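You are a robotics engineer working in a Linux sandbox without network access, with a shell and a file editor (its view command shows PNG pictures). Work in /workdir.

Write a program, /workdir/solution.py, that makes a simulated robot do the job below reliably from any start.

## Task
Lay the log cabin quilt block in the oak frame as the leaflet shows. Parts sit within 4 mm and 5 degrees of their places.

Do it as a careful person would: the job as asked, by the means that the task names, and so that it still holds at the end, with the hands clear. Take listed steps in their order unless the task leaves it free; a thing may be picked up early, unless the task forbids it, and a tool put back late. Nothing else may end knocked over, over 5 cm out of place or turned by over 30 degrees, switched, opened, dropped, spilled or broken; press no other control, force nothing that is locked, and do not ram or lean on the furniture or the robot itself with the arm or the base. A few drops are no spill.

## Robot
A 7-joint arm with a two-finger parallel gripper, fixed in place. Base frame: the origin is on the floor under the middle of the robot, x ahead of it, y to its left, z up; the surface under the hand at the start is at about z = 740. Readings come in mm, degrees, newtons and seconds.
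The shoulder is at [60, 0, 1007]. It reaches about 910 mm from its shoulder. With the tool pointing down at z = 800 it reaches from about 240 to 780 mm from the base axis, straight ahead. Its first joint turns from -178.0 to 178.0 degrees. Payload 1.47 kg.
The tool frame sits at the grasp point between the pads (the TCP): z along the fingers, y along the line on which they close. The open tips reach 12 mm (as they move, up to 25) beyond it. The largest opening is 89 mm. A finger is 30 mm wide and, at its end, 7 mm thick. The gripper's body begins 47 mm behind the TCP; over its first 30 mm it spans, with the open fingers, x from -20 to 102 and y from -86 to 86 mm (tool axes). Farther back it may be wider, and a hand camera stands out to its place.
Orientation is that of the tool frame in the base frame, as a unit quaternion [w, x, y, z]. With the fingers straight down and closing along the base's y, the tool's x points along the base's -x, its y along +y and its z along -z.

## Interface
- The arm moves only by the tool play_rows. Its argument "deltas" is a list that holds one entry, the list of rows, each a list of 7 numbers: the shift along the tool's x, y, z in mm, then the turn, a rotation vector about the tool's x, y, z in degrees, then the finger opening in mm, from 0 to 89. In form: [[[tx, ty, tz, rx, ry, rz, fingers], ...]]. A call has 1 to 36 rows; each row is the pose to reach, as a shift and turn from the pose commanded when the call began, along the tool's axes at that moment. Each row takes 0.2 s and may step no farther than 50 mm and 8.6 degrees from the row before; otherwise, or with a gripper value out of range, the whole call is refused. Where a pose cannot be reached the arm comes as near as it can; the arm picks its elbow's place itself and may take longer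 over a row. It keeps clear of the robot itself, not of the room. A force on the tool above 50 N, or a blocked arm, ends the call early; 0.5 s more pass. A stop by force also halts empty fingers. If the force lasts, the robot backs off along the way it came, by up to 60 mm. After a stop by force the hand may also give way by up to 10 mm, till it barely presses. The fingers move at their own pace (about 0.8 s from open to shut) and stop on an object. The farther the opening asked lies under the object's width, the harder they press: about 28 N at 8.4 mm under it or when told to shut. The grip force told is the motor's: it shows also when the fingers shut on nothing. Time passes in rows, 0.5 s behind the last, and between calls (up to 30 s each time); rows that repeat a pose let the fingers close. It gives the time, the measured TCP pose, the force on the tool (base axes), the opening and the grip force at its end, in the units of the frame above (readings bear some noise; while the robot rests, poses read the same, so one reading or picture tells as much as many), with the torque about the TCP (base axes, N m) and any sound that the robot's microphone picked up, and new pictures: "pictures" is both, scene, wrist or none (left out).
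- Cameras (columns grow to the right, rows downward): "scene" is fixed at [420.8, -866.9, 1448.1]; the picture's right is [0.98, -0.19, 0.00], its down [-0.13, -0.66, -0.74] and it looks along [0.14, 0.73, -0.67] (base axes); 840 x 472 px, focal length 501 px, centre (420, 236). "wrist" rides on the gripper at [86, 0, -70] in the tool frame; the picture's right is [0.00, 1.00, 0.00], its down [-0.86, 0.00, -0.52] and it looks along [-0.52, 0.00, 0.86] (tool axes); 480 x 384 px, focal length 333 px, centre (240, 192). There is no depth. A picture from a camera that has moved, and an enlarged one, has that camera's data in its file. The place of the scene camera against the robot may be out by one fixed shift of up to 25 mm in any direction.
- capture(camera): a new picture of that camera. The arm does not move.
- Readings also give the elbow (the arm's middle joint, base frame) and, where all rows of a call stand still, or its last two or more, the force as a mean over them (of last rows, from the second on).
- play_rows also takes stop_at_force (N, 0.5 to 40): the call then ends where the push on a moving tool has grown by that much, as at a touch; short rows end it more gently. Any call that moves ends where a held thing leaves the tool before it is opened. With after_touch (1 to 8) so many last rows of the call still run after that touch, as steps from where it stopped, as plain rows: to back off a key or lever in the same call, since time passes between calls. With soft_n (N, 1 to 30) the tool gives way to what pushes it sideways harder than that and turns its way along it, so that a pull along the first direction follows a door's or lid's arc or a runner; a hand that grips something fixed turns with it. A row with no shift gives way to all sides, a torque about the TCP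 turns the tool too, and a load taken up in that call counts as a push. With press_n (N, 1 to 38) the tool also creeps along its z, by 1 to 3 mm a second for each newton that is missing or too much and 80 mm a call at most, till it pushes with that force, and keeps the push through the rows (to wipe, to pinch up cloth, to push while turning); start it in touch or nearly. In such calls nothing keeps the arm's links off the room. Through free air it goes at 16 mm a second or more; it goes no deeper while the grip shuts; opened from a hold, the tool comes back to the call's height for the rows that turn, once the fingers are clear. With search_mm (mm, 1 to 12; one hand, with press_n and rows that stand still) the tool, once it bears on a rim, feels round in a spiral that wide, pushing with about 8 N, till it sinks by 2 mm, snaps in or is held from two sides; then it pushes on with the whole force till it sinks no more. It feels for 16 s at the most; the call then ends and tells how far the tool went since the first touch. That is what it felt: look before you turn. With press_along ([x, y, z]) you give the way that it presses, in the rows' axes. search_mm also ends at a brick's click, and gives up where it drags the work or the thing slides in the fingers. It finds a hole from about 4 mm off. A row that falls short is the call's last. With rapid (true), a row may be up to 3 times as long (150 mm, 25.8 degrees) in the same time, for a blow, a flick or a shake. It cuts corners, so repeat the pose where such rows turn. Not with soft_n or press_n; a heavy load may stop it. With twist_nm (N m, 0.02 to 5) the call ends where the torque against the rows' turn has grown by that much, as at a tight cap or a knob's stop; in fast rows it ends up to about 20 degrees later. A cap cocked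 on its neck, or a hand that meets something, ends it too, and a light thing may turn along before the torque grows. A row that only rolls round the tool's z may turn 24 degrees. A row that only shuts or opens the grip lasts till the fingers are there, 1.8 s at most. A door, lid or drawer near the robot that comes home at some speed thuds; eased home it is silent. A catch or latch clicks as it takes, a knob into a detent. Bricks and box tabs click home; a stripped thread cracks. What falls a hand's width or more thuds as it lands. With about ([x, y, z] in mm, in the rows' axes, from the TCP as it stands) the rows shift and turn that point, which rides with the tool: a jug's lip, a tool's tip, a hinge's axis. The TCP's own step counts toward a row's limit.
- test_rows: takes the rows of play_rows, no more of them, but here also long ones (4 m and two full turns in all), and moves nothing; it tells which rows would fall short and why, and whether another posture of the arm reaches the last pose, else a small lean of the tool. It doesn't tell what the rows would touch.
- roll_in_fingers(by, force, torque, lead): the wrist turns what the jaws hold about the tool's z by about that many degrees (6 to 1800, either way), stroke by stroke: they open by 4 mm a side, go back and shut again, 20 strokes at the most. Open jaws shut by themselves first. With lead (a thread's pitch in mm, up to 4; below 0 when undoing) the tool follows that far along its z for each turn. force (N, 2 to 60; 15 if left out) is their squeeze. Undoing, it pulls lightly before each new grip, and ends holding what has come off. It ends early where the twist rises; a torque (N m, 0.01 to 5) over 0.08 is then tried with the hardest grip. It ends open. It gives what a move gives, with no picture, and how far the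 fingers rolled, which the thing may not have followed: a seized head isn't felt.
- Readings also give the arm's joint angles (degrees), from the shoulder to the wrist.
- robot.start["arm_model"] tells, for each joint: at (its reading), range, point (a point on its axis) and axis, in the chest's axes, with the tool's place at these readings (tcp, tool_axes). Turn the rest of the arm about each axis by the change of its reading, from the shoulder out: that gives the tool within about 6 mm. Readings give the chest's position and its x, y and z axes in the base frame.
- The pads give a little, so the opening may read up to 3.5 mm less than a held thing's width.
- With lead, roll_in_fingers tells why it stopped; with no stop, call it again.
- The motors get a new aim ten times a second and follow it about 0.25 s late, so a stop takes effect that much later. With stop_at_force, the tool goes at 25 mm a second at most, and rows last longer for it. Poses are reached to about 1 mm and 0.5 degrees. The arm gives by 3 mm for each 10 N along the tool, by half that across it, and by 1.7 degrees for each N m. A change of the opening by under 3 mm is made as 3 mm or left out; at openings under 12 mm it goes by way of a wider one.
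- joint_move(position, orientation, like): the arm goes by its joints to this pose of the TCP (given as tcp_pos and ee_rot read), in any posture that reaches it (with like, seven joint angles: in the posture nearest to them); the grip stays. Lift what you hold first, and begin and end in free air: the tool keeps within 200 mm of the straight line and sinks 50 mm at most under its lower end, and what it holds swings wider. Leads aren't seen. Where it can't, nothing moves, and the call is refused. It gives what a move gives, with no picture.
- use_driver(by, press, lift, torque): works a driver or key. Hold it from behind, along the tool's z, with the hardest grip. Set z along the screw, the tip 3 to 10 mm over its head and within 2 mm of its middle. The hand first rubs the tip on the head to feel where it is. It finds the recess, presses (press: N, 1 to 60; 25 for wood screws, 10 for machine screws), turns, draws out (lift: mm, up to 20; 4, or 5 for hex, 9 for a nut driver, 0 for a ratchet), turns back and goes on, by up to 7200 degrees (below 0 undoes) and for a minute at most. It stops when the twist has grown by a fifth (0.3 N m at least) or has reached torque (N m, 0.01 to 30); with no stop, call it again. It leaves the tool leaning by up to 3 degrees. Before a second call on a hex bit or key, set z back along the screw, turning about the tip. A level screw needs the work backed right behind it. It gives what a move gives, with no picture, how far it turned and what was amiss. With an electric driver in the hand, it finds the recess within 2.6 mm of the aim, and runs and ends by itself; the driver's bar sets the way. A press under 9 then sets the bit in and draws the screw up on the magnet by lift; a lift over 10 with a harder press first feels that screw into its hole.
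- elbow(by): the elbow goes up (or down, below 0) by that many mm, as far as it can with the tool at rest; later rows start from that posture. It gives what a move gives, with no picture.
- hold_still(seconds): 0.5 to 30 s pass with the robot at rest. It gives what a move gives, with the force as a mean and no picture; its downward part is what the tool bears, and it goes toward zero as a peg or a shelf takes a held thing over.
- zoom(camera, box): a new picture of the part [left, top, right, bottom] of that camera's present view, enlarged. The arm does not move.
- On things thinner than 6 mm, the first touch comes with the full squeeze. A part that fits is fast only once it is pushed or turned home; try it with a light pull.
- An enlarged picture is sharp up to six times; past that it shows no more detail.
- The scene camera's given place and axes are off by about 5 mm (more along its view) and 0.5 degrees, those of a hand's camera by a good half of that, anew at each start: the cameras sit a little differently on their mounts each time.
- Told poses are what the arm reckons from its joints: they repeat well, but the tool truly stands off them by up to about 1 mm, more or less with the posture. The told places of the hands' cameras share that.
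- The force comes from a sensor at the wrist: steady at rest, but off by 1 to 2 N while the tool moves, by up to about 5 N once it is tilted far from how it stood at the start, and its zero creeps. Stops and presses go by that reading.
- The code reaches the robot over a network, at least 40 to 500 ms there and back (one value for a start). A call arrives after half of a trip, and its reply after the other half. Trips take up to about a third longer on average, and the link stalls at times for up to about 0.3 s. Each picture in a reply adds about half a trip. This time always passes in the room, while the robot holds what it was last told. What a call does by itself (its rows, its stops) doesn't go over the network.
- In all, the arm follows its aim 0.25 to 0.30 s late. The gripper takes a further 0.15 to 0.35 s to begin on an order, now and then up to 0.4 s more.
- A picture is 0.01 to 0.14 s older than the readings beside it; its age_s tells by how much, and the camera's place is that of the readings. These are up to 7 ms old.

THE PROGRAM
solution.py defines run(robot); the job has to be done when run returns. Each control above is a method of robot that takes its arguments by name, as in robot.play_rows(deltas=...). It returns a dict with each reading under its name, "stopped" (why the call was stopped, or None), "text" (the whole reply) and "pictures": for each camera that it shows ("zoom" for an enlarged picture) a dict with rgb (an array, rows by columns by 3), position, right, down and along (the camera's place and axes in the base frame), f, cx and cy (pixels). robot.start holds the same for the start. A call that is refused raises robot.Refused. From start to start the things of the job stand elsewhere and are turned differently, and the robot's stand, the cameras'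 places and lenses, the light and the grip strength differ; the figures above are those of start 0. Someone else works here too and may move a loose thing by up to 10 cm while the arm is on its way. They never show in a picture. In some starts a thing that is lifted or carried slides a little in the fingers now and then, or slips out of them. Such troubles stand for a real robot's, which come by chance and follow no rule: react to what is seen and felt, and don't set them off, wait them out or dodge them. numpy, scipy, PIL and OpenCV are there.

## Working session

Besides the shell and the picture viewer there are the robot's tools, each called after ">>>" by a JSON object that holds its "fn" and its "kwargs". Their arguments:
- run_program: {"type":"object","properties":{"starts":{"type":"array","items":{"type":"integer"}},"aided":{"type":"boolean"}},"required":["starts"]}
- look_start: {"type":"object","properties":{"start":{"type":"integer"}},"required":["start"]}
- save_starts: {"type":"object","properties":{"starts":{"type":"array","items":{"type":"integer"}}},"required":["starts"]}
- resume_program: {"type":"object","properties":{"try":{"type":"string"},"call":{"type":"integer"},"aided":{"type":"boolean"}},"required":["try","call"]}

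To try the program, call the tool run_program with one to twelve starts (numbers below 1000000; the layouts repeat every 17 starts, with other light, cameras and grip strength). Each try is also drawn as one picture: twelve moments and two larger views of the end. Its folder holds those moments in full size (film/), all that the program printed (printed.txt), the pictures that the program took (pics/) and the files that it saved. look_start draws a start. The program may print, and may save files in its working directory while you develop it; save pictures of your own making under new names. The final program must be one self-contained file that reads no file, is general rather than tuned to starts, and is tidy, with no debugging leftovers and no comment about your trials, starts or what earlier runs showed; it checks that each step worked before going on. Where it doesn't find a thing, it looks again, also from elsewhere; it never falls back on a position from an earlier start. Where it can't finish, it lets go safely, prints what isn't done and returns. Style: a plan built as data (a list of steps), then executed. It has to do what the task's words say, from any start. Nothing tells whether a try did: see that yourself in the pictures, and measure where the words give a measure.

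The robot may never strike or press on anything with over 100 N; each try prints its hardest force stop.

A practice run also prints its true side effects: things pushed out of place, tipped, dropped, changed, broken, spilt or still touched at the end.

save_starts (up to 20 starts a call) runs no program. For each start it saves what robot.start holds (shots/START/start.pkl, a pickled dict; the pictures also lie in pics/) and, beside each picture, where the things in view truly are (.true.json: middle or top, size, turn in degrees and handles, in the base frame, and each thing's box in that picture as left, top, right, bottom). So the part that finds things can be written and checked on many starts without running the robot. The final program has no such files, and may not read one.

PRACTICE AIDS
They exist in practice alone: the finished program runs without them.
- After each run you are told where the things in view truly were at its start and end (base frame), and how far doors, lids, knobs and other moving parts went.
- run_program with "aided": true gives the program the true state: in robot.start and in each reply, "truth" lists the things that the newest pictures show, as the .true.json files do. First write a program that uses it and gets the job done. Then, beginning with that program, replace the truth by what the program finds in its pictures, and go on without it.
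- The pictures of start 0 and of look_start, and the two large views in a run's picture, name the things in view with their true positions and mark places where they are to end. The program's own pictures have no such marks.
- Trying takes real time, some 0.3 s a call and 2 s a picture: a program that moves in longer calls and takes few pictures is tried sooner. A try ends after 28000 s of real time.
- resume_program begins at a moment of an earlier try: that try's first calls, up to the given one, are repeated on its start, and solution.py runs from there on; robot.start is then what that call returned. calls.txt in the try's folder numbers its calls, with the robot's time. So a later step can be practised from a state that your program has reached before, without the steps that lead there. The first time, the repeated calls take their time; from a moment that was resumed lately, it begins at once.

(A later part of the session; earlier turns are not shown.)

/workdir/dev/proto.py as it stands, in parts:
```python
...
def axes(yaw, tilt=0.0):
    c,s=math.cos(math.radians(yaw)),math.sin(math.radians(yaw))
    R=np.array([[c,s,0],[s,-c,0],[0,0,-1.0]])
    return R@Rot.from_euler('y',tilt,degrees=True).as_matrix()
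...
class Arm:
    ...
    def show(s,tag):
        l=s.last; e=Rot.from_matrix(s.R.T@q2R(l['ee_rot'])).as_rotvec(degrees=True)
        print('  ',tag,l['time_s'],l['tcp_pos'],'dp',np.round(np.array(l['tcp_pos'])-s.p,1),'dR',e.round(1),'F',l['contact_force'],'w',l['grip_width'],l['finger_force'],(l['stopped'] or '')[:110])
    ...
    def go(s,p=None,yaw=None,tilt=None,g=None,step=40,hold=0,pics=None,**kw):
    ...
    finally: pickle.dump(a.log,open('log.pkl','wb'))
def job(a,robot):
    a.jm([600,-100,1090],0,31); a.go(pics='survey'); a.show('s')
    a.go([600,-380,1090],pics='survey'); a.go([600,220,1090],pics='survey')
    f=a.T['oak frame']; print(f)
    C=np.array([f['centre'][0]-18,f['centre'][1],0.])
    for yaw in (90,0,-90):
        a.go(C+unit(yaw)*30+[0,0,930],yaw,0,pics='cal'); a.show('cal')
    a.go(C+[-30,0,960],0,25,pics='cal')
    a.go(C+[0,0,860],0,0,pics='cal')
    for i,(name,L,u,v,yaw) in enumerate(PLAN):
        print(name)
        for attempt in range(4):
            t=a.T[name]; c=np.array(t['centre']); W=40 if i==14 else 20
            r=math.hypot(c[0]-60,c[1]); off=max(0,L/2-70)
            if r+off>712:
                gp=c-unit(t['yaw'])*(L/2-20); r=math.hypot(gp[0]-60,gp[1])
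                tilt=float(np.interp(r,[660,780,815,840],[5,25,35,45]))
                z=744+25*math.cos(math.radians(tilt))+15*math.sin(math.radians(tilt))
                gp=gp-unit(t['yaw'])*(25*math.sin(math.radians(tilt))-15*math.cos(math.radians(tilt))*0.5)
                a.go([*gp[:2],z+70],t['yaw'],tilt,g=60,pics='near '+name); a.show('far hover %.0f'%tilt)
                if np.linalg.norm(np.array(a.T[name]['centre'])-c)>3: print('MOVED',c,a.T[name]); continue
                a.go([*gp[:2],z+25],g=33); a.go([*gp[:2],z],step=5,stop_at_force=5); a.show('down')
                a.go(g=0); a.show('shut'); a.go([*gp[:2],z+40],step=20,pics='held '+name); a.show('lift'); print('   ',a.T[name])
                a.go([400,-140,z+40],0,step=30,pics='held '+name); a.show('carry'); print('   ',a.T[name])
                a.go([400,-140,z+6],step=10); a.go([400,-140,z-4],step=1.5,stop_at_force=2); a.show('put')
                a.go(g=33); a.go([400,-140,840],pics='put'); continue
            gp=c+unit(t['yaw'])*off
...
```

>>> {"fn": "run_program", "kwargs": {"starts": [1,2,3,4,6,7,8,9,10,13,15,16], "aided": true}}

```text
start 1: the program ran to its end; ended at 40 s after 13 calls; force stops 0; side effects: none; picture: runs/006_start1/film.png
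truly, at the start (base frame, mm): red square middle [612.0, -355.0, 748.0], turned -26.0 degrees; short yellow strip middle [435.0, 214.0, 748.0], turned 33.0 degrees; long yellow strip middle [574.0, -448.0, 748.0], turned 38.0 degrees; short teal strip middle [495.0, 109.0, 748.0], turned 0.0 degrees; long teal strip middle [719.0, -288.0, 748.0], turned -32.0 degrees; short white strip middle [864.0, 286.0, 748.0], turned 10.0 degrees; long white strip middle [745.0, 159.0, 748.0], turned 0.0 degrees; short green strip middle [628.0, 300.0, 748.0], turned -10.0 degrees; long green strip middle [880.0, -281.0, 748.0], turned -33.0 degrees; short pink strip middle [490.0, -368.0, 748.0], turned -15.0 degrees; long pink strip middle [733.0, -409.0, 748.0], turned -4.0 degrees; short blue strip middle [501.0, 158.0, 748.0], turned -8.0 degrees; long blue strip middle [692.0, 224.0, 748.0], turned 16.0 degrees; short orange strip middle [486.0, -262.0, 748.0], turned -13.0 degrees; long orange strip middle [708.0, 102.0, 748.0], turned 11.0 degrees; oak frame middle [648.0, -100.0, 750.0], turned -90.0 degrees
truly, at the end (base frame, mm): red square middle [612.0, -355.0, 748.0], turned -26.0 degrees; short yellow strip middle [435.0, 214.0, 748.0], turned 33.0 degrees; long yellow strip middle [574.0, -448.0, 748.0], turned 38.0 degrees; short teal strip middle [495.0, 109.0, 748.0], turned 0.0 degrees; long teal strip middle [719.0, -288.0, 748.0], turned -32.0 degrees; short white strip middle [864.0, 286.0, 748.0], turned 10.0 degrees; long white strip middle [745.0, 159.0, 748.0], turned 0.0 degrees; short green strip middle [628.0, 300.0, 748.0], turned -10.0 degrees; long green strip middle [880.0, -281.0, 748.0], turned -33.0 degrees; short pink strip middle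 [490.0, -368.0, 748.0], turned -15.0 degrees; long pink strip middle [733.0, -409.0, 748.0], turned -4.0 degrees; short blue strip middle [501.0, 158.0, 748.0], turned -8.0 degrees; long blue strip middle [692.0, 224.0, 748.0], turned 16.0 degrees; short orange strip middle [486.0, -262.0, 748.0], turned -13.0 degrees; long orange strip middle [708.0, 102.0, 748.0], turned 11.0 degrees; oak frame middle [648.0, -100.0, 750.0], turned -90.0 degrees

start 2: the program ran to its end; ended at 35 s after 13 calls; force stops 0; side effects: none; picture: runs/006_start2/film.png
truly, at the start (base frame, mm): red square middle [537.0, -501.0, 748.0], turned 6.0 degrees; short yellow strip middle [452.0, 230.0, 748.0], turned -9.0 degrees; long yellow strip middle [626.0, -438.0, 748.0], turned -21.0 degrees; short teal strip middle [419.0, -25.0, 748.0], turned 11.0 degrees; long teal strip middle [686.0, -301.0, 748.0], turned 5.0 degrees; short white strip middle [717.0, 249.0, 748.0], turned 1.0 degrees; long white strip middle [749.0, 147.0, 748.0], turned -8.0 degrees; short green strip middle [505.0, 310.0, 748.0], turned 11.0 degrees; long green strip middle [751.0, -350.0, 748.0], turned 0.0 degrees; short pink strip middle [498.0, -346.0, 748.0], turned 4.0 degrees; long pink strip middle [791.0, -434.0, 748.0], turned -17.0 degrees; short blue strip middle [507.0, 169.0, 748.0], turned -8.0 degrees; long blue strip middle [715.0, 201.0, 748.0], turned -7.0 degrees; short orange strip middle [523.0, -273.0, 748.0], turned -18.0 degrees; long orange strip middle [690.0, 72.0, 748.0], turned 11.0 degrees
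truly, at the end (base frame, mm): short yellow strip middle [452.0, 230.0, 748.0], turned -9.0 degrees; short teal strip middle [419.0, -25.0, 748.0], turned 11.0 degrees; long teal strip middle [686.0, -301.0, 748.0], turned 5.0 degrees; short white strip middle [717.0, 249.0, 748.0], turned 1.0 degrees; long white strip middle [749.0, 147.0, 748.0], turned -8.0 degrees; short green strip middle [505.0, 310.0, 748.0], turned 11.0 degrees; long green strip middle [751.0, -350.0, 748.0], turned 0.0 degrees; short pink strip middle [498.0, -346.0, 748.0], turned 4.0 degrees; long pink strip middle [791.0, -434.0, 748.0], turned -17.0 degrees; short blue strip middle [507.0, 169.0, 748.0], turned -8.0 degrees; long blue strip middle [715.0, 201.0, 748.0], turned -7.0 degrees; short orange strip middle [523.0, -273.0, 748.0], turned -18.0 degrees; long orange strip middle [690.0, 72.0, 748.0], turned 11.0 degrees; oak frame middle [648.0, -100.0, 750.0], turned -90.0 degrees

start 3: the program ran to its end; ended at 40 s after 13 calls; force stops 0; side effects: none; picture: runs/006_start3/film.png
truly, at the start (base frame, mm): red square middle [449.0, -435.0, 748.0], turned -28.0 degrees; short yellow strip middle [487.0, 227.0, 748.0], turned -36.0 degrees; long yellow strip middle [540.0, -427.0, 748.0], turned -22.0 degrees; short teal strip middle [657.0, 89.0, 748.0], turned 11.0 degrees; long teal strip middle [767.0, -299.0, 748.0], turned -1.0 degrees; short white strip middle [693.0, 330.0, 748.0], turned -21.0 degrees; long white strip middle [758.0, 140.0, 748.0], turned -15.0 degrees; short green strip middle [569.0, 313.0, 748.0], turned -26.0 degrees; long green strip middle [730.0, -376.0, 748.0], turned 5.0 degrees; short pink strip middle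 [463.0, -353.0, 748.0], turned -14.0 degrees; long pink strip middle [713.0, -454.0, 748.0], turned -24.0 degrees; short blue strip middle [511.0, 149.0, 748.0], turned 12.0 degrees; long blue strip middle [661.0, 224.0, 748.0], turned 5.0 degrees; short orange strip middle [579.0, -277.0, 748.0], turned -6.0 degrees; long orange strip middle [794.0, 74.0, 748.0], turned 5.0 degrees
truly, at the end (base frame, mm): red square middle [449.0, -435.0, 748.0], turned -28.0 degrees; short yellow strip middle [487.0, 227.0, 748.0], turned -36.0 degrees; long yellow strip middle [540.0, -427.0, 748.0], turned -22.0 degrees; short teal strip middle [657.0, 89.0, 748.0], turned 11.0 degrees; long teal strip middle [767.0, -299.0, 748.0], turned -1.0 degrees; long white strip middle [758.0, 140.0, 748.0], turned -15.0 degrees; short green strip middle [569.0, 313.0, 748.0], turned -26.0 degrees; long green strip middle [730.0, -376.0, 748.0], turned 5.0 degrees; short pink strip middle [463.0, -353.0, 748.0], turned -14.0 degrees; long pink strip middle [713.0, -454.0, 748.0], turned -24.0 degrees; short blue strip middle [511.0, 149.0, 748.0], turned 12.0 degrees; long blue strip middle [661.0, 224.0, 748.0], turned 5.0 degrees; short orange strip middle [579.0, -277.0, 748.0], turned -6.0 degrees; long orange strip middle [794.0, 74.0, 748.0], turned 5.0 degrees; oak frame middle [648.0, -100.0, 750.0], turned -90.0 degrees

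start 4: the program ran to its end; ended at 34 s after 13 calls; force stops 0; side effects: none; picture: runs/006_start4/film.png
truly, at the start (base frame, mm): red square middle [455.0, -366.0, 748.0], turned -14.0 degrees; short yellow strip middle [423.0, 213.0, 748.0], turned 25.0 degrees; long yellow strip middle [590.0, -437.0, 748.0], turned 5.0 degrees; short teal strip middle [449.0, 49.0, 748.0], turned 14.0 degrees; long teal strip middle [762.0, -262.0, 748.0], turned 4.0 degrees; short white strip middle [808.0, 294.0, 748.0], turned 5.0 degrees; long white strip middle [732.0, 154.0, 748.0], turned -2.0 degrees; short green strip middle [596.0, 310.0, 748.0], turned -19.0 degrees; long green strip middle [728.0, -358.0, 748.0], turned -5.0 degrees; short pink strip middle [574.0, -360.0, 748.0], turned 13.0 degrees; long pink strip middle [736.0, -441.0, 748.0], turned 28.0 degrees; short blue strip middle [472.0, 137.0, 748.0], turned -5.0 degrees; long blue strip middle [662.0, 213.0, 748.0], turned -13.0 degrees; short orange strip middle [518.0, -282.0, 748.0], turned -22.0 degrees; long orange strip middle [709.0, 110.0, 748.0], turned -4.0 degrees
truly, at the end (base frame, mm): red square middle [455.0, -366.0, 748.0], turned -14.0 degrees; short yellow strip middle [423.0, 213.0, 748.0], turned 25.0 degrees; long yellow strip middle [590.0, -437.0, 748.0], turned 5.0 degrees; short teal strip middle [449.0, 49.0, 748.0], turned 14.0 degrees; long teal strip middle [762.0, -262.0, 748.0], turned 4.0 degrees; short white strip middle [808.0, 294.0, 748.0], turned 5.0 degrees; long white strip middle [732.0, 154.0, 748.0], turned -2.0 degrees; long green strip middle [728.0, -358.0, 748.0], turned -5.0 degrees; short pink strip middle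 [574.0, -360.0, 748.0], turned 13.0 degrees; long pink strip middle [736.0, -441.0, 748.0], turned 28.0 degrees; short blue strip middle [472.0, 137.0, 748.0], turned -5.0 degrees; long blue strip middle [662.0, 213.0, 748.0], turned -13.0 degrees; short orange strip middle [518.0, -282.0, 748.0], turned -22.0 degrees; long orange strip middle [709.0, 110.0, 748.0], turned -4.0 degrees; oak frame middle [648.0, -100.0, 750.0], turned -90.0 degrees

start 6: the program ran to its end; ended at 35 s after 13 calls; force stops 0; side effects: none; picture: runs/006_start6/film.png
truly, at the start (base frame, mm): red square middle [478.0, -482.0, 748.0], turned 6.0 degrees; short yellow strip middle [557.0, 229.0, 748.0], turned 23.0 degrees; long yellow strip middle [422.0, -308.0, 748.0], turned -27.0 degrees; short teal strip middle [544.0, 84.0, 748.0], turned -1.0 degrees; long teal strip middle [751.0, -307.0, 748.0], turned -11.0 degrees; short white strip middle [754.0, 264.0, 748.0], turned -10.0 degrees; long white strip middle [700.0, 157.0, 748.0], turned -14.0 degrees; short green strip middle [570.0, 324.0, 748.0], turned -26.0 degrees; long green strip middle [807.0, -355.0, 748.0], turned -1.0 degrees; short pink strip middle [607.0, -357.0, 748.0], turned -1.0 degrees; long pink strip middle [703.0, -399.0, 748.0], turned -1.0 degrees; short blue strip middle [548.0, 143.0, 748.0], turned 2.0 degrees; long blue strip middle [689.0, 214.0, 748.0], turned 5.0 degrees; short orange strip middle [593.0, -301.0, 748.0], turned -3.0 degrees; long orange strip middle [699.0, 70.0, 748.0], turned 10.0 degrees; oak frame middle [648.0, -100.0, 750.0], turned -90.0 degrees
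truly, at the end (base frame, mm): red square middle [478.0, -482.0, 748.0], turned 6.0 degrees; long yellow strip middle [422.0, -308.0, 748.0], turned -27.0 degrees; short teal strip middle [544.0, 84.0, 748.0], turned -1.0 degrees; long teal strip middle [751.0, -307.0, 748.0], turned -11.0 degrees; short white strip middle [754.0, 264.0, 748.0], turned -10.0 degrees; long white strip middle [700.0, 157.0, 748.0], turned -14.0 degrees; long green strip middle [807.0, -355.0, 748.0], turned -1.0 degrees; short pink strip middle [607.0, -357.0, 748.0], turned -1.0 degrees; long pink strip middle [703.0, -399.0, 748.0], turned -1.0 degrees; short blue strip middle [548.0, 143.0, 748.0], turned 2.0 degrees; long blue strip middle [689.0, 214.0, 748.0], turned 5.0 degrees; short orange strip middle [593.0, -301.0, 748.0], turned -3.0 degrees; long orange strip middle [699.0, 70.0, 748.0], turned 10.0 degrees; oak frame middle [648.0, -100.0, 750.0], turned -90.0 degrees

start 7: the program ran to its end; ended at 37 s after 13 calls; force stops 0; side effects: none; picture: runs/006_start7/film.png
truly, at the start (base frame, mm): red square middle [579.0, -484.0, 748.0], turned -34.0 degrees; short yellow strip middle [408.0, 164.0, 748.0], turned 1.0 degrees; long yellow strip middle [563.0, -424.0, 748.0], turned 3.0 degrees; short teal strip middle [486.0, 65.0, 748.0], turned 30.0 degrees; long teal strip middle [739.0, -281.0, 748.0], turned -19.0 degrees; short white strip middle [876.0, 268.0, 748.0], turned 22.0 degrees; long white strip middle [701.0, 144.0, 748.0], turned -25.0 degrees; short green strip middle [518.0, 305.0, 748.0], turned -2.0 degrees; long green strip middle [754.0, -356.0, 748.0], turned 18.0 degrees; short pink strip middle [546.0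, -381.0, 748.0], turned -2.0 degrees; long pink strip middle [773.0, -420.0, 748.0], turned -3.0 degrees; short blue strip middle [533.0, 164.0, 748.0], turned 3.0 degrees; long blue strip middle [658.0, 229.0, 748.0], turned 14.0 degrees; short orange strip middle [512.0, -292.0, 748.0], turned 18.0 degrees; long orange strip middle [713.0, 78.0, 748.0], turned -4.0 degrees
truly, at the end (base frame, mm): short yellow strip middle [408.0, 164.0, 748.0], turned 1.0 degrees; short teal strip middle [486.0, 65.0, 748.0], turned 30.0 degrees; long teal strip middle [739.0, -281.0, 748.0], turned -19.0 degrees; short white strip middle [876.0, 268.0, 748.0], turned 22.0 degrees; long white strip middle [701.0, 144.0, 748.0], turned -25.0 degrees; short green strip middle [518.0, 305.0, 748.0], turned -2.0 degrees; long green strip middle [754.0, -356.0, 748.0], turned 18.0 degrees; short pink strip middle [546.0, -381.0, 748.0], turned -2.0 degrees; long pink strip middle [773.0, -420.0, 748.0], turned -3.0 degrees; short blue strip middle [533.0, 164.0, 748.0], turned 3.0 degrees; long blue strip middle [658.0, 229.0, 748.0], turned 14.0 degrees; short orange strip middle [512.0, -292.0, 748.0], turned 18.0 degrees; long orange strip middle [713.0, 78.0, 748.0], turned -4.0 degrees; oak frame middle [648.0, -100.0, 750.0], turned -90.0 degrees

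start 8: the program ran to its end; ended at 36 s after 13 calls; force stops 0; side effects: none; picture: runs/006_start8/film.png
truly, at the start (base frame, mm): red square middle [523.0, -492.0, 748.0], turned -13.0 degrees; short yellow strip middle [511.0, 171.0, 748.0], turned -3.0 degrees; long yellow strip middle [657.0, -405.0, 748.0], turned 32.0 degrees; short teal strip middle [636.0, 148.0, 748.0], turned 22.0 degrees; long teal strip middle [760.0, -254.0, 748.0], turned 19.0 degrees; short white strip middle [622.0, 334.0, 748.0], turned 38.0 degrees; long white strip middle [756.0, 137.0, 748.0], turned 11.0 degrees; short green strip middle [439.0, 242.0, 748.0], turned -2.0 degrees; long green strip middle [738.0, -331.0, 748.0], turned 6.0 degrees; short pink strip middle [524.0, -348.0, 748.0], turned -9.0 degrees; long pink strip middle [779.0, -439.0, 748.0], turned 35.0 degrees; short blue strip middle [505.0, 132.0, 748.0], turned -2.0 degrees; long blue strip middle [669.0, 243.0, 748.0], turned 4.0 degrees; short orange strip middle [563.0, -289.0, 748.0], turned 6.0 degrees; long orange strip middle [707.0, 75.0, 748.0], turned 10.0 degrees
truly, at the end (base frame, mm): short yellow strip middle [511.0, 171.0, 748.0], turned -3.0 degrees; long yellow strip middle [657.0, -405.0, 748.0], turned 32.0 degrees; short teal strip middle [636.0, 148.0, 748.0], turned 22.0 degrees; long teal strip middle [760.0, -254.0, 748.0], turned 19.0 degrees; short white strip middle [622.0, 334.0, 748.0], turned 38.0 degrees; long white strip middle [756.0, 137.0, 748.0], turned 11.0 degrees; short green strip middle [439.0, 242.0, 748.0], turned -2.0 degrees; long green strip middle [738.0, -331.0, 748.0], turned 6.0 degrees; short pink strip middle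 [524.0, -348.0, 748.0], turned -9.0 degrees; long pink strip middle [779.0, -439.0, 748.0], turned 35.0 degrees; short blue strip middle [505.0, 132.0, 748.0], turned -2.0 degrees; long blue strip middle [669.0, 243.0, 748.0], turned 4.0 degrees; short orange strip middle [563.0, -289.0, 748.0], turned 6.0 degrees; long orange strip middle [707.0, 75.0, 748.0], turned 10.0 degrees; oak frame middle [648.0, -100.0, 750.0], turned -90.0 degrees

start 9: the program ran to its end; ended at 36 s after 13 calls; force stops 0; side effects: none; picture: runs/006_start9/film.png
truly, at the start (base frame, mm): red square middle [481.0, -471.0, 748.0], turned 9.0 degrees; short yellow strip middle [517.0, 221.0, 748.0], turned -20.0 degrees; long yellow strip middle [571.0, -404.0, 748.0], turned 1.0 degrees; short teal strip middle [454.0, 49.0, 748.0], turned -11.0 degrees; long teal strip middle [740.0, -275.0, 748.0], turned 0.0 degrees; short white strip middle [776.0, 293.0, 748.0], turned -26.0 degrees; long white strip middle [721.0, 155.0, 748.0], turned 0.0 degrees; short green strip middle [639.0, 328.0, 748.0], turned -33.0 degrees; long green strip middle [767.0, -345.0, 748.0], turned 20.0 degrees; short pink strip middle [550.0, -354.0, 748.0], turned -5.0 degrees; long pink strip middle [748.0, -453.0, 748.0], turned 28.0 degrees; short blue strip middle [508.0, 151.0, 748.0], turned -11.0 degrees; long blue strip middle [681.0, 200.0, 748.0], turned 6.0 degrees; short orange strip middle [577.0, -290.0, 748.0], turned 3.0 degrees; long orange strip middle [696.0, 82.0, 748.0], turned 25.0 degrees
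truly, at the end (base frame, mm): red square middle [481.0, -471.0, 748.0], turned 9.0 degrees; short yellow strip middle [517.0, 221.0, 748.0], turned -20.0 degrees; long yellow strip middle [571.0, -404.0, 748.0], turned 1.0 degrees; short teal strip middle [454.0, 49.0, 748.0], turned -11.0 degrees; long teal strip middle [740.0, -275.0, 748.0], turned 0.0 degrees; long white strip middle [721.0, 155.0, 748.0], turned 0.0 degrees; short green strip middle [639.0, 328.0, 748.0], turned -33.0 degrees; long green strip middle [767.0, -345.0, 748.0], turned 20.0 degrees; short pink strip middle [550.0, -354.0, 748.0], turned -5.0 degrees; long pink strip middle [748.0, -453.0, 748.0], turned 28.0 degrees; short blue strip middle [508.0, 151.0, 748.0], turned -11.0 degrees; long blue strip middle [681.0, 200.0, 748.0], turned 6.0 degrees; short orange strip middle [577.0, -290.0, 748.0], turned 3.0 degrees; long orange strip middle [696.0, 82.0, 748.0], turned 25.0 degrees; oak frame middle [648.0, -100.0, 750.0], turned -90.0 degrees

start 10: the program ran to its end; ended at 36 s after 13 calls; force stops 0; side effects: none; picture: runs/006_start10/film.png
truly, at the start (base frame, mm): red square middle [469.0, -477.0, 748.0], turned -40.0 degrees; short yellow strip middle [639.0, 155.0, 748.0], turned -32.0 degrees; long yellow strip middle [580.0, -460.0, 748.0], turned -20.0 degrees; short teal strip middle [566.0, 90.0, 748.0], turned -18.0 degrees; long teal strip middle [718.0, -292.0, 748.0], turned 5.0 degrees; short white strip middle [723.0, 150.0, 748.0], turned 18.0 degrees; long white strip middle [868.0, 130.0, 748.0], turned -11.0 degrees; short green strip middle [450.0, 266.0, 748.0], turned -16.0 degrees; long green strip middle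 [716.0, -365.0, 748.0], turned 14.0 degrees; short pink strip middle [496.0, -365.0, 748.0], turned -3.0 degrees; long pink strip middle [697.0, -427.0, 748.0], turned 3.0 degrees; short blue strip middle [527.0, 161.0, 748.0], turned 1.0 degrees; long blue strip middle [717.0, 240.0, 748.0], turned 1.0 degrees; short orange strip middle [528.0, -305.0, 748.0], turned -1.0 degrees; long orange strip middle [703.0, 68.0, 748.0], turned -13.0 degrees
truly, at the end (base frame, mm): red square middle [469.0, -477.0, 748.0], turned -40.0 degrees; short yellow strip middle [639.0, 155.0, 748.0], turned -32.0 degrees; short teal strip middle [566.0, 90.0, 748.0], turned -18.0 degrees; long teal strip middle [718.0, -292.0, 748.0], turned 5.0 degrees; short white strip middle [723.0, 150.0, 748.0], turned 18.0 degrees; long white strip middle [868.0, 130.0, 748.0], turned -11.0 degrees; short green strip middle [450.0, 266.0, 748.0], turned -16.0 degrees; long green strip middle [716.0, -365.0, 748.0], turned 14.0 degrees; short pink strip middle [496.0, -365.0, 748.0], turned -3.0 degrees; long pink strip middle [697.0, -427.0, 748.0], turned 3.0 degrees; short blue strip middle [527.0, 161.0, 748.0], turned 1.0 degrees; long blue strip middle [717.0, 240.0, 748.0], turned 1.0 degrees; short orange strip middle [528.0, -305.0, 748.0], turned -1.0 degrees; long orange strip middle [703.0, 68.0, 748.0], turned -13.0 degrees; oak frame middle [648.0, -100.0, 750.0], turned -90.0 degrees

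start 13: the program ran to its end; ended at 35 s after 13 calls; force stops 0; side effects: none; picture: runs/006_start13/film.png
truly, at the start (base frame, mm): red square middle [456.0, -447.0, 748.0], turned -14.0 degrees; short yellow strip middle [529.0, 263.0, 748.0], turned 37.0 degrees; long yellow strip middle [468.0, -292.0, 748.0], turned -28.0 degrees; short teal strip middle [486.0, 91.0, 748.0], turned -28.0 degrees; long teal strip middle [761.0, -291.0, 748.0], turned 13.0 degrees; short white strip middle [849.0, 235.0, 748.0], turned -27.0 degrees; long white strip middle [738.0, 151.0, 748.0], turned 1.0 degrees; short green strip middle [607.0, 326.0, 748.0], turned -17.0 degrees; long green strip middle [740.0, -348.0, 748.0], turned -3.0 degrees; short pink strip middle [496.0, -354.0, 748.0], turned -3.0 degrees; long pink strip middle [775.0, -416.0, 748.0], turned -17.0 degrees; short blue strip middle [569.0, 159.0, 748.0], turned 1.0 degrees; long blue strip middle [657.0, 220.0, 748.0], turned -16.0 degrees; short orange strip middle [606.0, -271.0, 748.0], turned 24.0 degrees; long orange strip middle [704.0, 94.0, 748.0], turned -12.0 degrees
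truly, at the end (base frame, mm): red square middle [456.0, -447.0, 748.0], turned -14.0 degrees; short yellow strip middle [529.0, 263.0, 748.0], turned 37.0 degrees; long yellow strip middle [468.0, -292.0, 748.0], turned -28.0 degrees; short teal strip middle [486.0, 91.0, 748.0], turned -28.0 degrees; long teal strip middle [761.0, -291.0, 748.0], turned 13.0 degrees; short white strip middle [849.0, 235.0, 748.0], turned -27.0 degrees; long white strip middle [738.0, 151.0, 748.0], turned 1.0 degrees; short green strip middle [607.0, 326.0, 748.0], turned -17.0 degrees; long green strip middle [740.0, -348.0, 748.0], turned -3.0 degrees; short pink strip middle [496.0, -354.0, 748.0], turned -3.0 degrees; long pink strip middle [775.0, -416.0, 748.0], turned -17.0 degrees; short blue strip middle [569.0, 159.0, 748.0], turned 1.0 degrees; short orange strip middle [606.0, -271.0, 748.0], turned 24.0 degrees; long orange strip middle [704.0, 94.0, 748.0], turned -12.0 degrees; oak frame middle [648.0, -100.0, 750.0], turned -90.0 degrees

start 15: the program ran to its end; ended at 37 s after 13 calls; force stops 0; side effects: none; picture: runs/006_start15/film.png
truly, at the start (base frame, mm): red square middle [508.0, -480.0, 748.0], turned -11.0 degrees; short yellow strip middle [455.0, 209.0, 748.0], turned -16.0 degrees; long yellow strip middle [544.0, -406.0, 748.0], turned -35.0 degrees; short teal strip middle [433.0, 0.0, 748.0], turned -5.0 degrees; long teal strip middle [733.0, -289.0, 748.0], turned 1.0 degrees; short white strip middle [832.0, 254.0, 748.0], turned -19.0 degrees; long white strip middle [755.0, 149.0, 748.0], turned -2.0 degrees; short green strip middle [545.0, 271.0, 748.0], turned -16.0 degrees; long green strip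 middle [803.0, -372.0, 748.0], turned -26.0 degrees; short pink strip middle [566.0, -340.0, 748.0], turned 2.0 degrees; long pink strip middle [761.0, -451.0, 748.0], turned 1.0 degrees; short blue strip middle [577.0, 149.0, 748.0], turned -3.0 degrees; long blue strip middle [668.0, 204.0, 748.0], turned 10.0 degrees; short orange strip middle [580.0, -296.0, 748.0], turned -3.0 degrees; long orange strip middle [704.0, 85.0, 748.0], turned -12.0 degrees; oak frame middle [648.0, -100.0, 750.0], turned -90.0 degrees
truly, at the end (base frame, mm): red square middle [508.0, -480.0, 748.0], turned -11.0 degrees; short yellow strip middle [455.0, 209.0, 748.0], turned -16.0 degrees; long yellow strip middle [544.0, -406.0, 748.0], turned -35.0 degrees; short teal strip middle [433.0, 0.0, 748.0], turned -5.0 degrees; long teal strip middle [733.0, -289.0, 748.0], turned 1.0 degrees; short white strip middle [832.0, 254.0, 748.0], turned -19.0 degrees; long white strip middle [755.0, 149.0, 748.0], turned -2.0 degrees; long green strip middle [803.0, -372.0, 748.0], turned -26.0 degrees; short pink strip middle [566.0, -340.0, 748.0], turned 2.0 degrees; long pink strip middle [761.0, -451.0, 748.0], turned 1.0 degrees; short blue strip middle [577.0, 149.0, 748.0], turned -3.0 degrees; long blue strip middle [668.0, 204.0, 748.0], turned 10.0 degrees; short orange strip middle [580.0, -296.0, 748.0], turned -3.0 degrees; long orange strip middle [704.0, 85.0, 748.0], turned -12.0 degrees; oak frame middle [648.0, -100.0, 750.0], turned -90.0 degrees

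start 16: the program ran to its end; ended at 36 s after 13 calls; force stops 0; side effects: none; picture: runs/006_start16/film.png
truly, at the start (base frame, mm): red square middle [486.0, -491.0, 748.0], turned -20.0 degrees; short yellow strip middle [416.0, 126.0, 748.0], turned -9.0 degrees; long yellow strip middle [580.0, -446.0, 748.0], turned 31.0 degrees; short teal strip middle [491.0, 71.0, 748.0], turned 29.0 degrees; long teal strip middle [693.0, -283.0, 748.0], turned -4.0 degrees; short white strip middle [820.0, 308.0, 748.0], turned 26.0 degrees; long white strip middle [704.0, 186.0, 748.0], turned 0.0 degrees; short green strip middle [520.0, 291.0, 748.0], turned 8.0 degrees; long green strip middle [738.0, -342.0, 748.0], turned 12.0 degrees; short pink strip middle [562.0, -344.0, 748.0], turned -12.0 degrees; long pink strip middle [703.0, -408.0, 748.0], turned -8.0 degrees; short blue strip middle [552.0, 170.0, 748.0], turned -11.0 degrees; long blue strip middle [714.0, 226.0, 748.0], turned -2.0 degrees; short orange strip middle [498.0, -284.0, 748.0], turned -4.0 degrees; long orange strip middle [713.0, 73.0, 748.0], turned 20.0 degrees
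truly, at the end (base frame, mm): red square middle [486.0, -491.0, 748.0], turned -20.0 degrees; short yellow strip middle [416.0, 126.0, 748.0], turned -9.0 degrees; long yellow strip middle [580.0, -446.0, 748.0], turned 31.0 degrees; short teal strip middle [491.0, 71.0, 748.0], turned 29.0 degrees; long teal strip middle [693.0, -283.0, 748.0], turned -4.0 degrees; short white strip middle [820.0, 308.0, 748.0], turned 26.0 degrees; long white strip middle [704.0, 186.0, 748.0], turned 0.0 degrees; short green strip middle [520.0, 291.0, 748.0], turned 8.0 degrees; long green strip middle [738.0, -342.0, 748.0], turned 12.0 degrees; short pink strip middle [562.0, -344.0, 748.0], turned -12.0 degrees; long pink strip middle [703.0, -408.0, 748.0], turned -8.0 degrees; short blue strip middle [552.0, 170.0, 748.0], turned -11.0 degrees; long blue strip middle [714.0, 226.0, 748.0], turned -2.0 degrees; short orange strip middle [498.0, -284.0, 748.0], turned -4.0 degrees; long orange strip middle [713.0, 73.0, 748.0], turned 20.0 degrees; oak frame middle [648.0, -100.0, 750.0], turned -90.0 degrees
```

```bash
cd /workdir; python3 - <<'EOF'
import pickle,numpy as np,glob,cv2
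from PIL import Image
ims=[]
for k,s in enumerate([1, 2, 3, 4, 6, 7, 8, 9, 10, 13, 15, 16]):
    L=pickle.load(open(f'runs/006_start{s}/log.pkl','rb'))
    ims.append(cv2.resize(L[1+(k%3 if k%2 else 0)]['pictures']['wrist']['rgb'],(400,320),interpolation=cv2.INTER_AREA))
Image.fromarray(np.vstack([np.hstack(ims[k:k+4]) for k in (0,4,8)])).save('/tmp/a.png')
EOF
```

```text
(no output)
```

View /tmp/a.png

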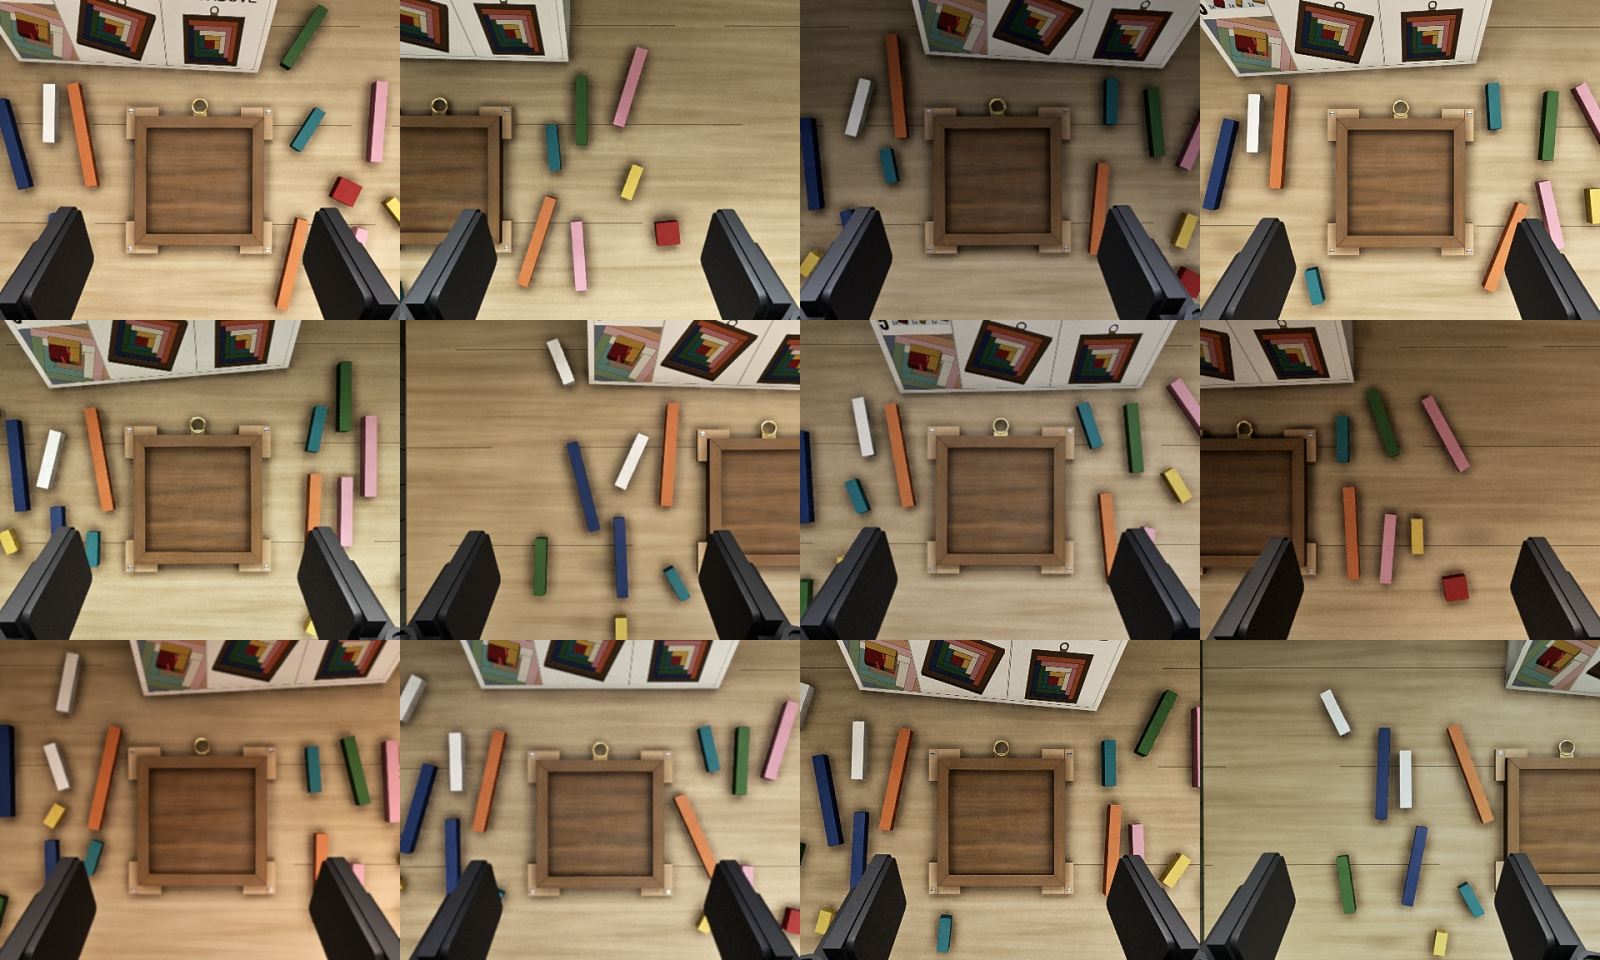

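```bash
cd /workdir; cat > dev/col.py <<'EOF'
import pickle,numpy as np,glob,cv2,math,collections
from PIL import Image, ImageDraw
def proj(p,X):
    d=(np.asarray(X)-p['position'])@np.array([p['right'],p['down'],p['along']]).T
    return np.stack([p['cx']+p['f']*d[:,0]/d[:,2],p['cy']+p['f']*d[:,1]/d[:,2]],1)
def rect(c,yaw,L,W,z):
    a=math.radians(yaw); u=np.array([math.cos(a),math.sin(a),0]); v=np.array([-u[1],u[0],0])
    return np.array([[c[0],c[1],z]+i*u*L/2+j*v*W/2 for i,j in((1,1),(1,-1),(-1,-1),(-1,1))])
def feat(rgb):
    x=np.log(rgb.astype('f4')+6); return np.stack([x[...,0]-x[...,1],x[...,2]-x[...,1],x.mean(-1)],-1)
S=collections.defaultdict(list)
for fn in sorted(glob.glob('runs/006_start*/log.pkl')):
    L=pickle.load(open(fn,'rb')); refs=[]
    for l in L[1:]:
        p=l['pictures']['wrist']; F=feat(cv2.GaussianBlur(p['rgb'],(0,0),1))
        m=np.zeros(F.shape[:2],'u1'); 
        yy,xx=np.mgrid[:384,:480]; free=~((yy>235)&((xx<125)|(xx>355)))
        tab=free.copy(); masks={}
        for t in l['truth']:
            if t['name']=='leaflet': continue
            if t['name']=='oak frame':
                m=np.zeros(F.shape[:2],'u1'); cv2.fillPoly(m,[proj(p,rect([630,-100],0,212,212,760)).round().astype('i4')],1); masks['frame']=(m>0)&free
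                cv2.fillPoly(m,[proj(p,rect([630,-100],0,260,260,760)).round().astype('i4')],1); tab&=m==0; continue
            m=np.zeros(F.shape[:2],'u1'); cv2.fillPoly(m,[proj(p,rect(t['centre'],t['yaw'],t['size'][0]-16,t['size'][1]-13,756)).round().astype('i4')],1)
            masks[t['name']]=(m>0)&free; tab&=cv2.dilate(m,np.ones((25,25)))==0
        if l['tag']=='survey': tab&=yy>90
        ref=np.median(F[tab],0); refs.append(ref)
        for n,m in list(masks.items())+[('table',tab)]:
            if m.sum()>30:
                k=n.split()[-2] if ' ' in n else n
                v=F[m]-ref; S[k].append(v[np.random.choice(len(v),40 if ' ' in n else 200)])
    refs=np.array(refs); print(fn[5:17],refs[:3].mean(0).round(2),refs.std(0).round(3))
im=Image.new('RGB',(1300,900),(90,90,90)); d=ImageDraw.Draw(im)
col=dict(table=(200,180,140),frame=(60,30,0),red='red',yellow='yellow',teal='cyan',white='white',green='green',pink='pink',blue='blue',orange='orange')
for k in col:
    v=np.concatenate(S[k]); print(k,np.median(v,0).round(2),np.percentile(v,2,0).round(2),np.percentile(v,98,0).round(2))
    for a,b,c in v[::2]: d.point((550+a*450,600-b*450),col[k])
im.save('/tmp/a.png')
EOF
python3 dev/col.py
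```

```text
006_start1/l [ 0.15 -0.27  5.12] [0.009 0.015 0.098]
006_start10/ [ 0.24 -0.34  4.98] [0.017 0.022 0.132]
006_start13/ [ 0.13 -0.23  5.08] [0.008 0.015 0.105]
006_start15/ [ 0.15 -0.29  4.94] [nan nan nan]
006_start16/ [ 0.06 -0.22  5.13] [nan nan nan]
006_start2/l [ 0.12 -0.29  4.89] [nan nan nan]
006_start3/l [ 0.15 -0.24  4.49] [nan nan nan]
006_start4/l [ 0.12 -0.26  5.07] [0.009 0.015 0.07 ]
006_start6/l [ 0.12 -0.28  5.04] [0.013 0.017 0.096]
006_start7/l [ 0.15 -0.27  5.1 ] [0.01  0.017 0.092]
006_start8/l [ 0.12 -0.21  5.01] [0.006 0.014 0.056]
006_start9/l [ 0.23 -0.35  4.54] [nan nan nan]
table [ 0. -0. -0.] [-0.05 -0.17 -1.19] [0.19 0.08 0.33]
frame [nan nan nan] [nan nan nan] [nan nan nan]
red [ 0.93  0.19 -0.65] [ 0.7   0.09 -0.79] [ 1.06  0.23 -0.42]
yellow [nan nan nan] [nan nan nan] [nan nan nan]
teal [nan nan nan] [nan nan nan] [nan nan nan]
white [nan nan nan] [nan nan nan] [nan nan nan]
green [nan nan nan] [nan nan nan] [nan nan nan]
pink [0.13 0.3  0.17] [ 0.04  0.07 -0.07] [0.27 0.37 0.38]
blue [nan nan nan] [nan nan nan] [nan nan nan]
orange [ 0.37 -0.24 -0.19] [ 0.22 -0.35 -0.59] [ 0.5  -0.13  0.05]
numpy/_core/fromnumeric.py:3860: RuntimeWarning: Mean of empty slice.
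  return _methods._mean(a, axis=axis, dtype=dtype,
numpy/_core/_methods.py:136: RuntimeWarning: invalid value encountered in divide
  ret = um.true_divide(
```

View /tmp/a.png

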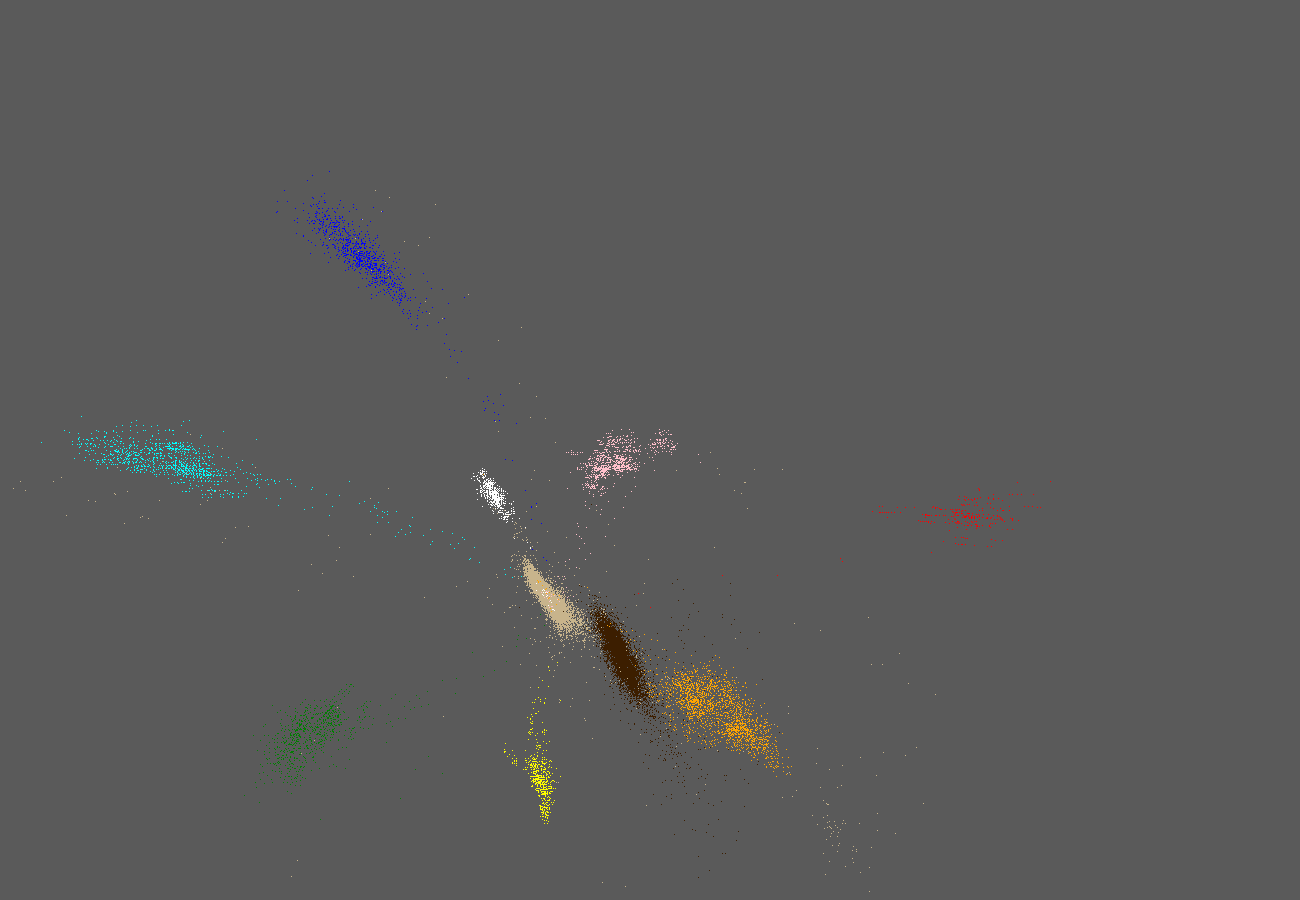

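```bash
cd /workdir; sed -n '20,30p' runs/005_start0/calls.txt; python3 - <<'EOF'
s=open('dev/proto.py').read()
s=s[:s.index('def job(')]+'''def job(a,robot):
    a.p=np.array(robot.start['tcp_pos']); a.a=np.array([0.,0]); a.R=axes(0,0)
    a.go([670,-100,820],90,g=0,hold=3)
    for depth in (3,7,9,11,15):
        z=768+24.4-depth
        a.go([680,-100,z+5],step=10); a.go([680,-100,z],step=2); a.go([700,-100,z],step=1,stop_at_force=3); print('y depth',depth,a.last['tcp_pos'],a.last['contact_force']); a.go([680,-100,z],step=10)
    for x in (684,686,688,690,692):
        a.go([x,-100,795],step=10); a.go([x,-100,778],step=1,stop_at_force=2); print('z',a.last['tcp_pos'],a.last['contact_force']); a.go([x,-100,795])
    a.go([660,-100,820],0)
    for depth in (3,15):
        z=768+24.4-depth
        a.go([675,-100,z],step=10); a.go([700,-100,z],step=1,stop_at_force=3); print('x depth',depth,a.last['tcp_pos'],a.last['contact_force']); a.go([675,-100,z],step=10)
    a.go([630,-100,800])
    for f in (0.5,1,1.5):
      for step in (0.4,1,3):
        a.go([630,-100,800],step=10); a.go([630+step*15,-100,800],step=step,stop_at_force=f); print('free',f,step,a.last['stopped'])
    for d in ((0.5,0,0),(0.5,0,0),(-0.3,0,0),(0,0.3,0),(0,0,-2),(0,0,-2),(0,0,0),(0,0,0),(1,0,0),(-1,0,0)):
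        a.go(a.p+d); a.show(str(d))
'''
open('solution.py','w').write(s)
EOF
grep -n "pushed" runs/005_start0/printed.txt | head -1 | cut -c1-60
```

```text
20 46.5 s play_rows
21 47.9 s play_rows
22 49.7 s play_rows
23 53.1 s play_rows
24 54.0 s play_rows
25 54.9 s play_rows
26 58.0 s play_rows
27 59.8 s play_rows
28 61.5 s play_rows
29 63.2 s play_rows
30 64.7 s play_rows
16:   pushed 53.1 [695.2, -100.2, 784.6] dp [ 0.  -0.2  0.2]
```

>>> {"fn": "resume_program", "kwargs": {"try": "005_start0", "call": 26, "aided": true}}

```text
start 0: the program ran to its end; ended at 189 s after 72 calls; force stops 0; side effects: none; picture: runs/007_start0/film.png
truly, at the start (base frame, mm): red square middle [546.0, -507.0, 748.0], turned 26.0 degrees; short yellow strip middle [549.0, 207.0, 748.0], turned 6.0 degrees; long yellow strip middle [573.0, -444.0, 748.0], turned -12.0 degrees; short teal strip middle [545.0, 76.0, 748.0], turned 25.0 degrees; long teal strip middle [692.0, -273.0, 748.0], turned 24.0 degrees; short white strip middle [881.0, 185.0, 748.0], turned -8.0 degrees; long white strip middle [700.0, 137.0, 748.0], turned 0.0 degrees; short green strip middle [596.0, 322.0, 748.0], turned 22.0 degrees; long green strip middle [737.0, -345.0, 748.0], turned -3.0 degrees; short pink strip middle [503.0, -332.0, 748.0], turned -1.0 degrees; long pink strip middle [669.0, -394.0, 748.0], turned -2.0 degrees; short blue strip middle [556.0, 141.0, 748.0], turned -8.0 degrees; long blue strip middle [742.0, 249.0, 748.0], turned 0.0 degrees; short orange strip middle [548.0, -277.0, 748.0], turned -12.0 degrees; long orange strip middle [715.0, 61.0, 748.0], turned 15.0 degrees; oak frame middle [648.0, -100.0, 750.0], turned -90.0 degrees
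truly, at the end (base frame, mm): red square middle [546.0, -507.0, 748.0], turned 26.0 degrees; short yellow strip middle [549.0, 207.0, 748.0], turned 6.0 degrees; long yellow strip middle [573.0, -444.0, 748.0], turned -12.0 degrees; short teal strip middle [545.0, 76.0, 748.0], turned 25.0 degrees; long teal strip middle [692.0, -273.0, 748.0], turned 24.0 degrees; short white strip middle [881.0, 185.0, 748.0], turned -8.0 degrees; long white strip middle [700.0, 137.0, 748.0], turned 0.0 degrees; short green strip middle [596.0, 322.0, 748.0], turned 22.0 degrees; long green strip middle [737.0, -345.0, 748.0], turned -3.0 degrees; short pink strip middle [503.0, -332.0, 748.0], turned -1.0 degrees; long pink strip middle [669.0, -394.0, 748.0], turned -2.0 degrees; short blue strip middle [556.0, 141.0, 748.0], turned -8.0 degrees; long blue strip middle [742.0, 249.0, 748.0], turned 0.0 degrees; short orange strip middle [548.0, -277.0, 748.0], turned -12.0 degrees; long orange strip middle [712.0, -100.0, 760.0], turned 90.0 degrees; oak frame middle [649.0, -100.0, 750.0], turned -90.0 degrees
y depth 3 [695.2, -100.2, 790.1] [-0.2, -0.1, 0.3]
y depth 7 [695.0, -100.3, 786.5] [-1.5, 0.1, 0.4]
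y depth 9 [694.9, -99.9, 784.7] [-0.6, -0.3, 0.1]
y depth 11 [688.5, -99.9, 781.8] [-0.6, -0.2, 0.0]
y depth 15 [688.3, -99.4, 777.6] [-0.3, -0.1, -0.1]
z [684.3, -99.3, 778.9] [-0.1, -0.2, 0.1]
z [686.3, -99.5, 778.7] [-0.1, -0.2, -0.2]
z [687.9, -99.8, 778.3] [0.1, -0.3, 0.0]
z [690.0, -99.9, 784.2] [-0.3, -0.2, 0.5]
z [692.1, -100.2, 784.3] [-0.1, -0.1, 0.4]
x depth 3 [686.3, -99.9, 789.7] [-0.7, -0.4, 0.0]
x depth 15 [686.7, -100.3, 777.5] [-0.2, -0.2, -0.1]
free 0.5 0.4 None
free 0.5 1 stopped in row 10: the force on the tool changed by as much as was asked; the commanded pose now lies on the row's line, as far along as the tool got
free 0.5 3 stopped in row 4: the force on the tool changed by as much as was asked; the commanded pose now lies on the row's line, as far along as the tool got
free 1 0.4 None
free 1 1 None
free 1 3 None
free 1.5 0.4 None
free 1.5 1 None
free 1.5 3 None
   (0.5, 0, 0) 180.5 [675.3, -99.8, 799.9] dp [-0.2  0.2 -0.1] dR [0.  0.  0.1] F [0.0, -0.5, -0.2] w 0.0 20.9 
   (0.5, 0, 0) 181.3 [676.3, -100.0, 800.3] dp [0.3 0.  0.3] dR [0.  0.  0.1] F [-0.1, -0.4, -0.2] w 0.0 21.1 
   (-0.3, 0, 0) 182.2 [676.2, -100.0, 800.1] dp [0.5 0.  0.1] dR [0.  0.  0.1] F [0.1, -0.4, -0.1] w 0.0 20.9 
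   (0, 0.3, 0) 183.1 [676.2, -100.0, 800.2] dp [ 0.5 -0.3  0.2] dR [0.  0.  0.1] F [0.0, -0.5, -0.1] w 0.0 20.8 
   (0, 0, -2) 184.0 [676.2, -99.9, 797.8] dp [ 0.5 -0.2 -0.2] dR [0.  0.  0.1] F [0.3, -0.3, -0.2] w 0.0 20.5 
   (0, 0, -2) 184.9 [675.9, -100.0, 795.9] dp [ 0.2 -0.3 -0.1] dR [0.  0.  0.1] F [0.3, -0.4, 0.1] w 0.0 20.7 
   (0, 0, 0) 185.8 [676.1, -99.9, 796.2] dp [ 0.4 -0.2  0.2] dR [0.  0.  0.1] F [0.3, -0.3, 0.0] w 0.0 21.0 
   (0, 0, 0) 186.7 [676.0, -99.9, 796.1] dp [ 0.3 -0.2  0.1] dR [0.  0.  0.2] F [0.3, -0.2, 0.1] w 0.0 20.0 
   (1, 0, 0) 187.5 [676.1, -99.9, 796.2] dp [-0.6 -0.2  0.2] dR [0.  0.  0.1] F [0.3, -0.4, 0.0] w 0.0 20.7 
   (-1, 0, 0) 188.4 [676.1, -99.9, 796.2] dp [ 0.4 -0.2  0.2] dR [0.  0.  0.1] F [0.2, -0.3, 0.1] w 0.0 20.8
```

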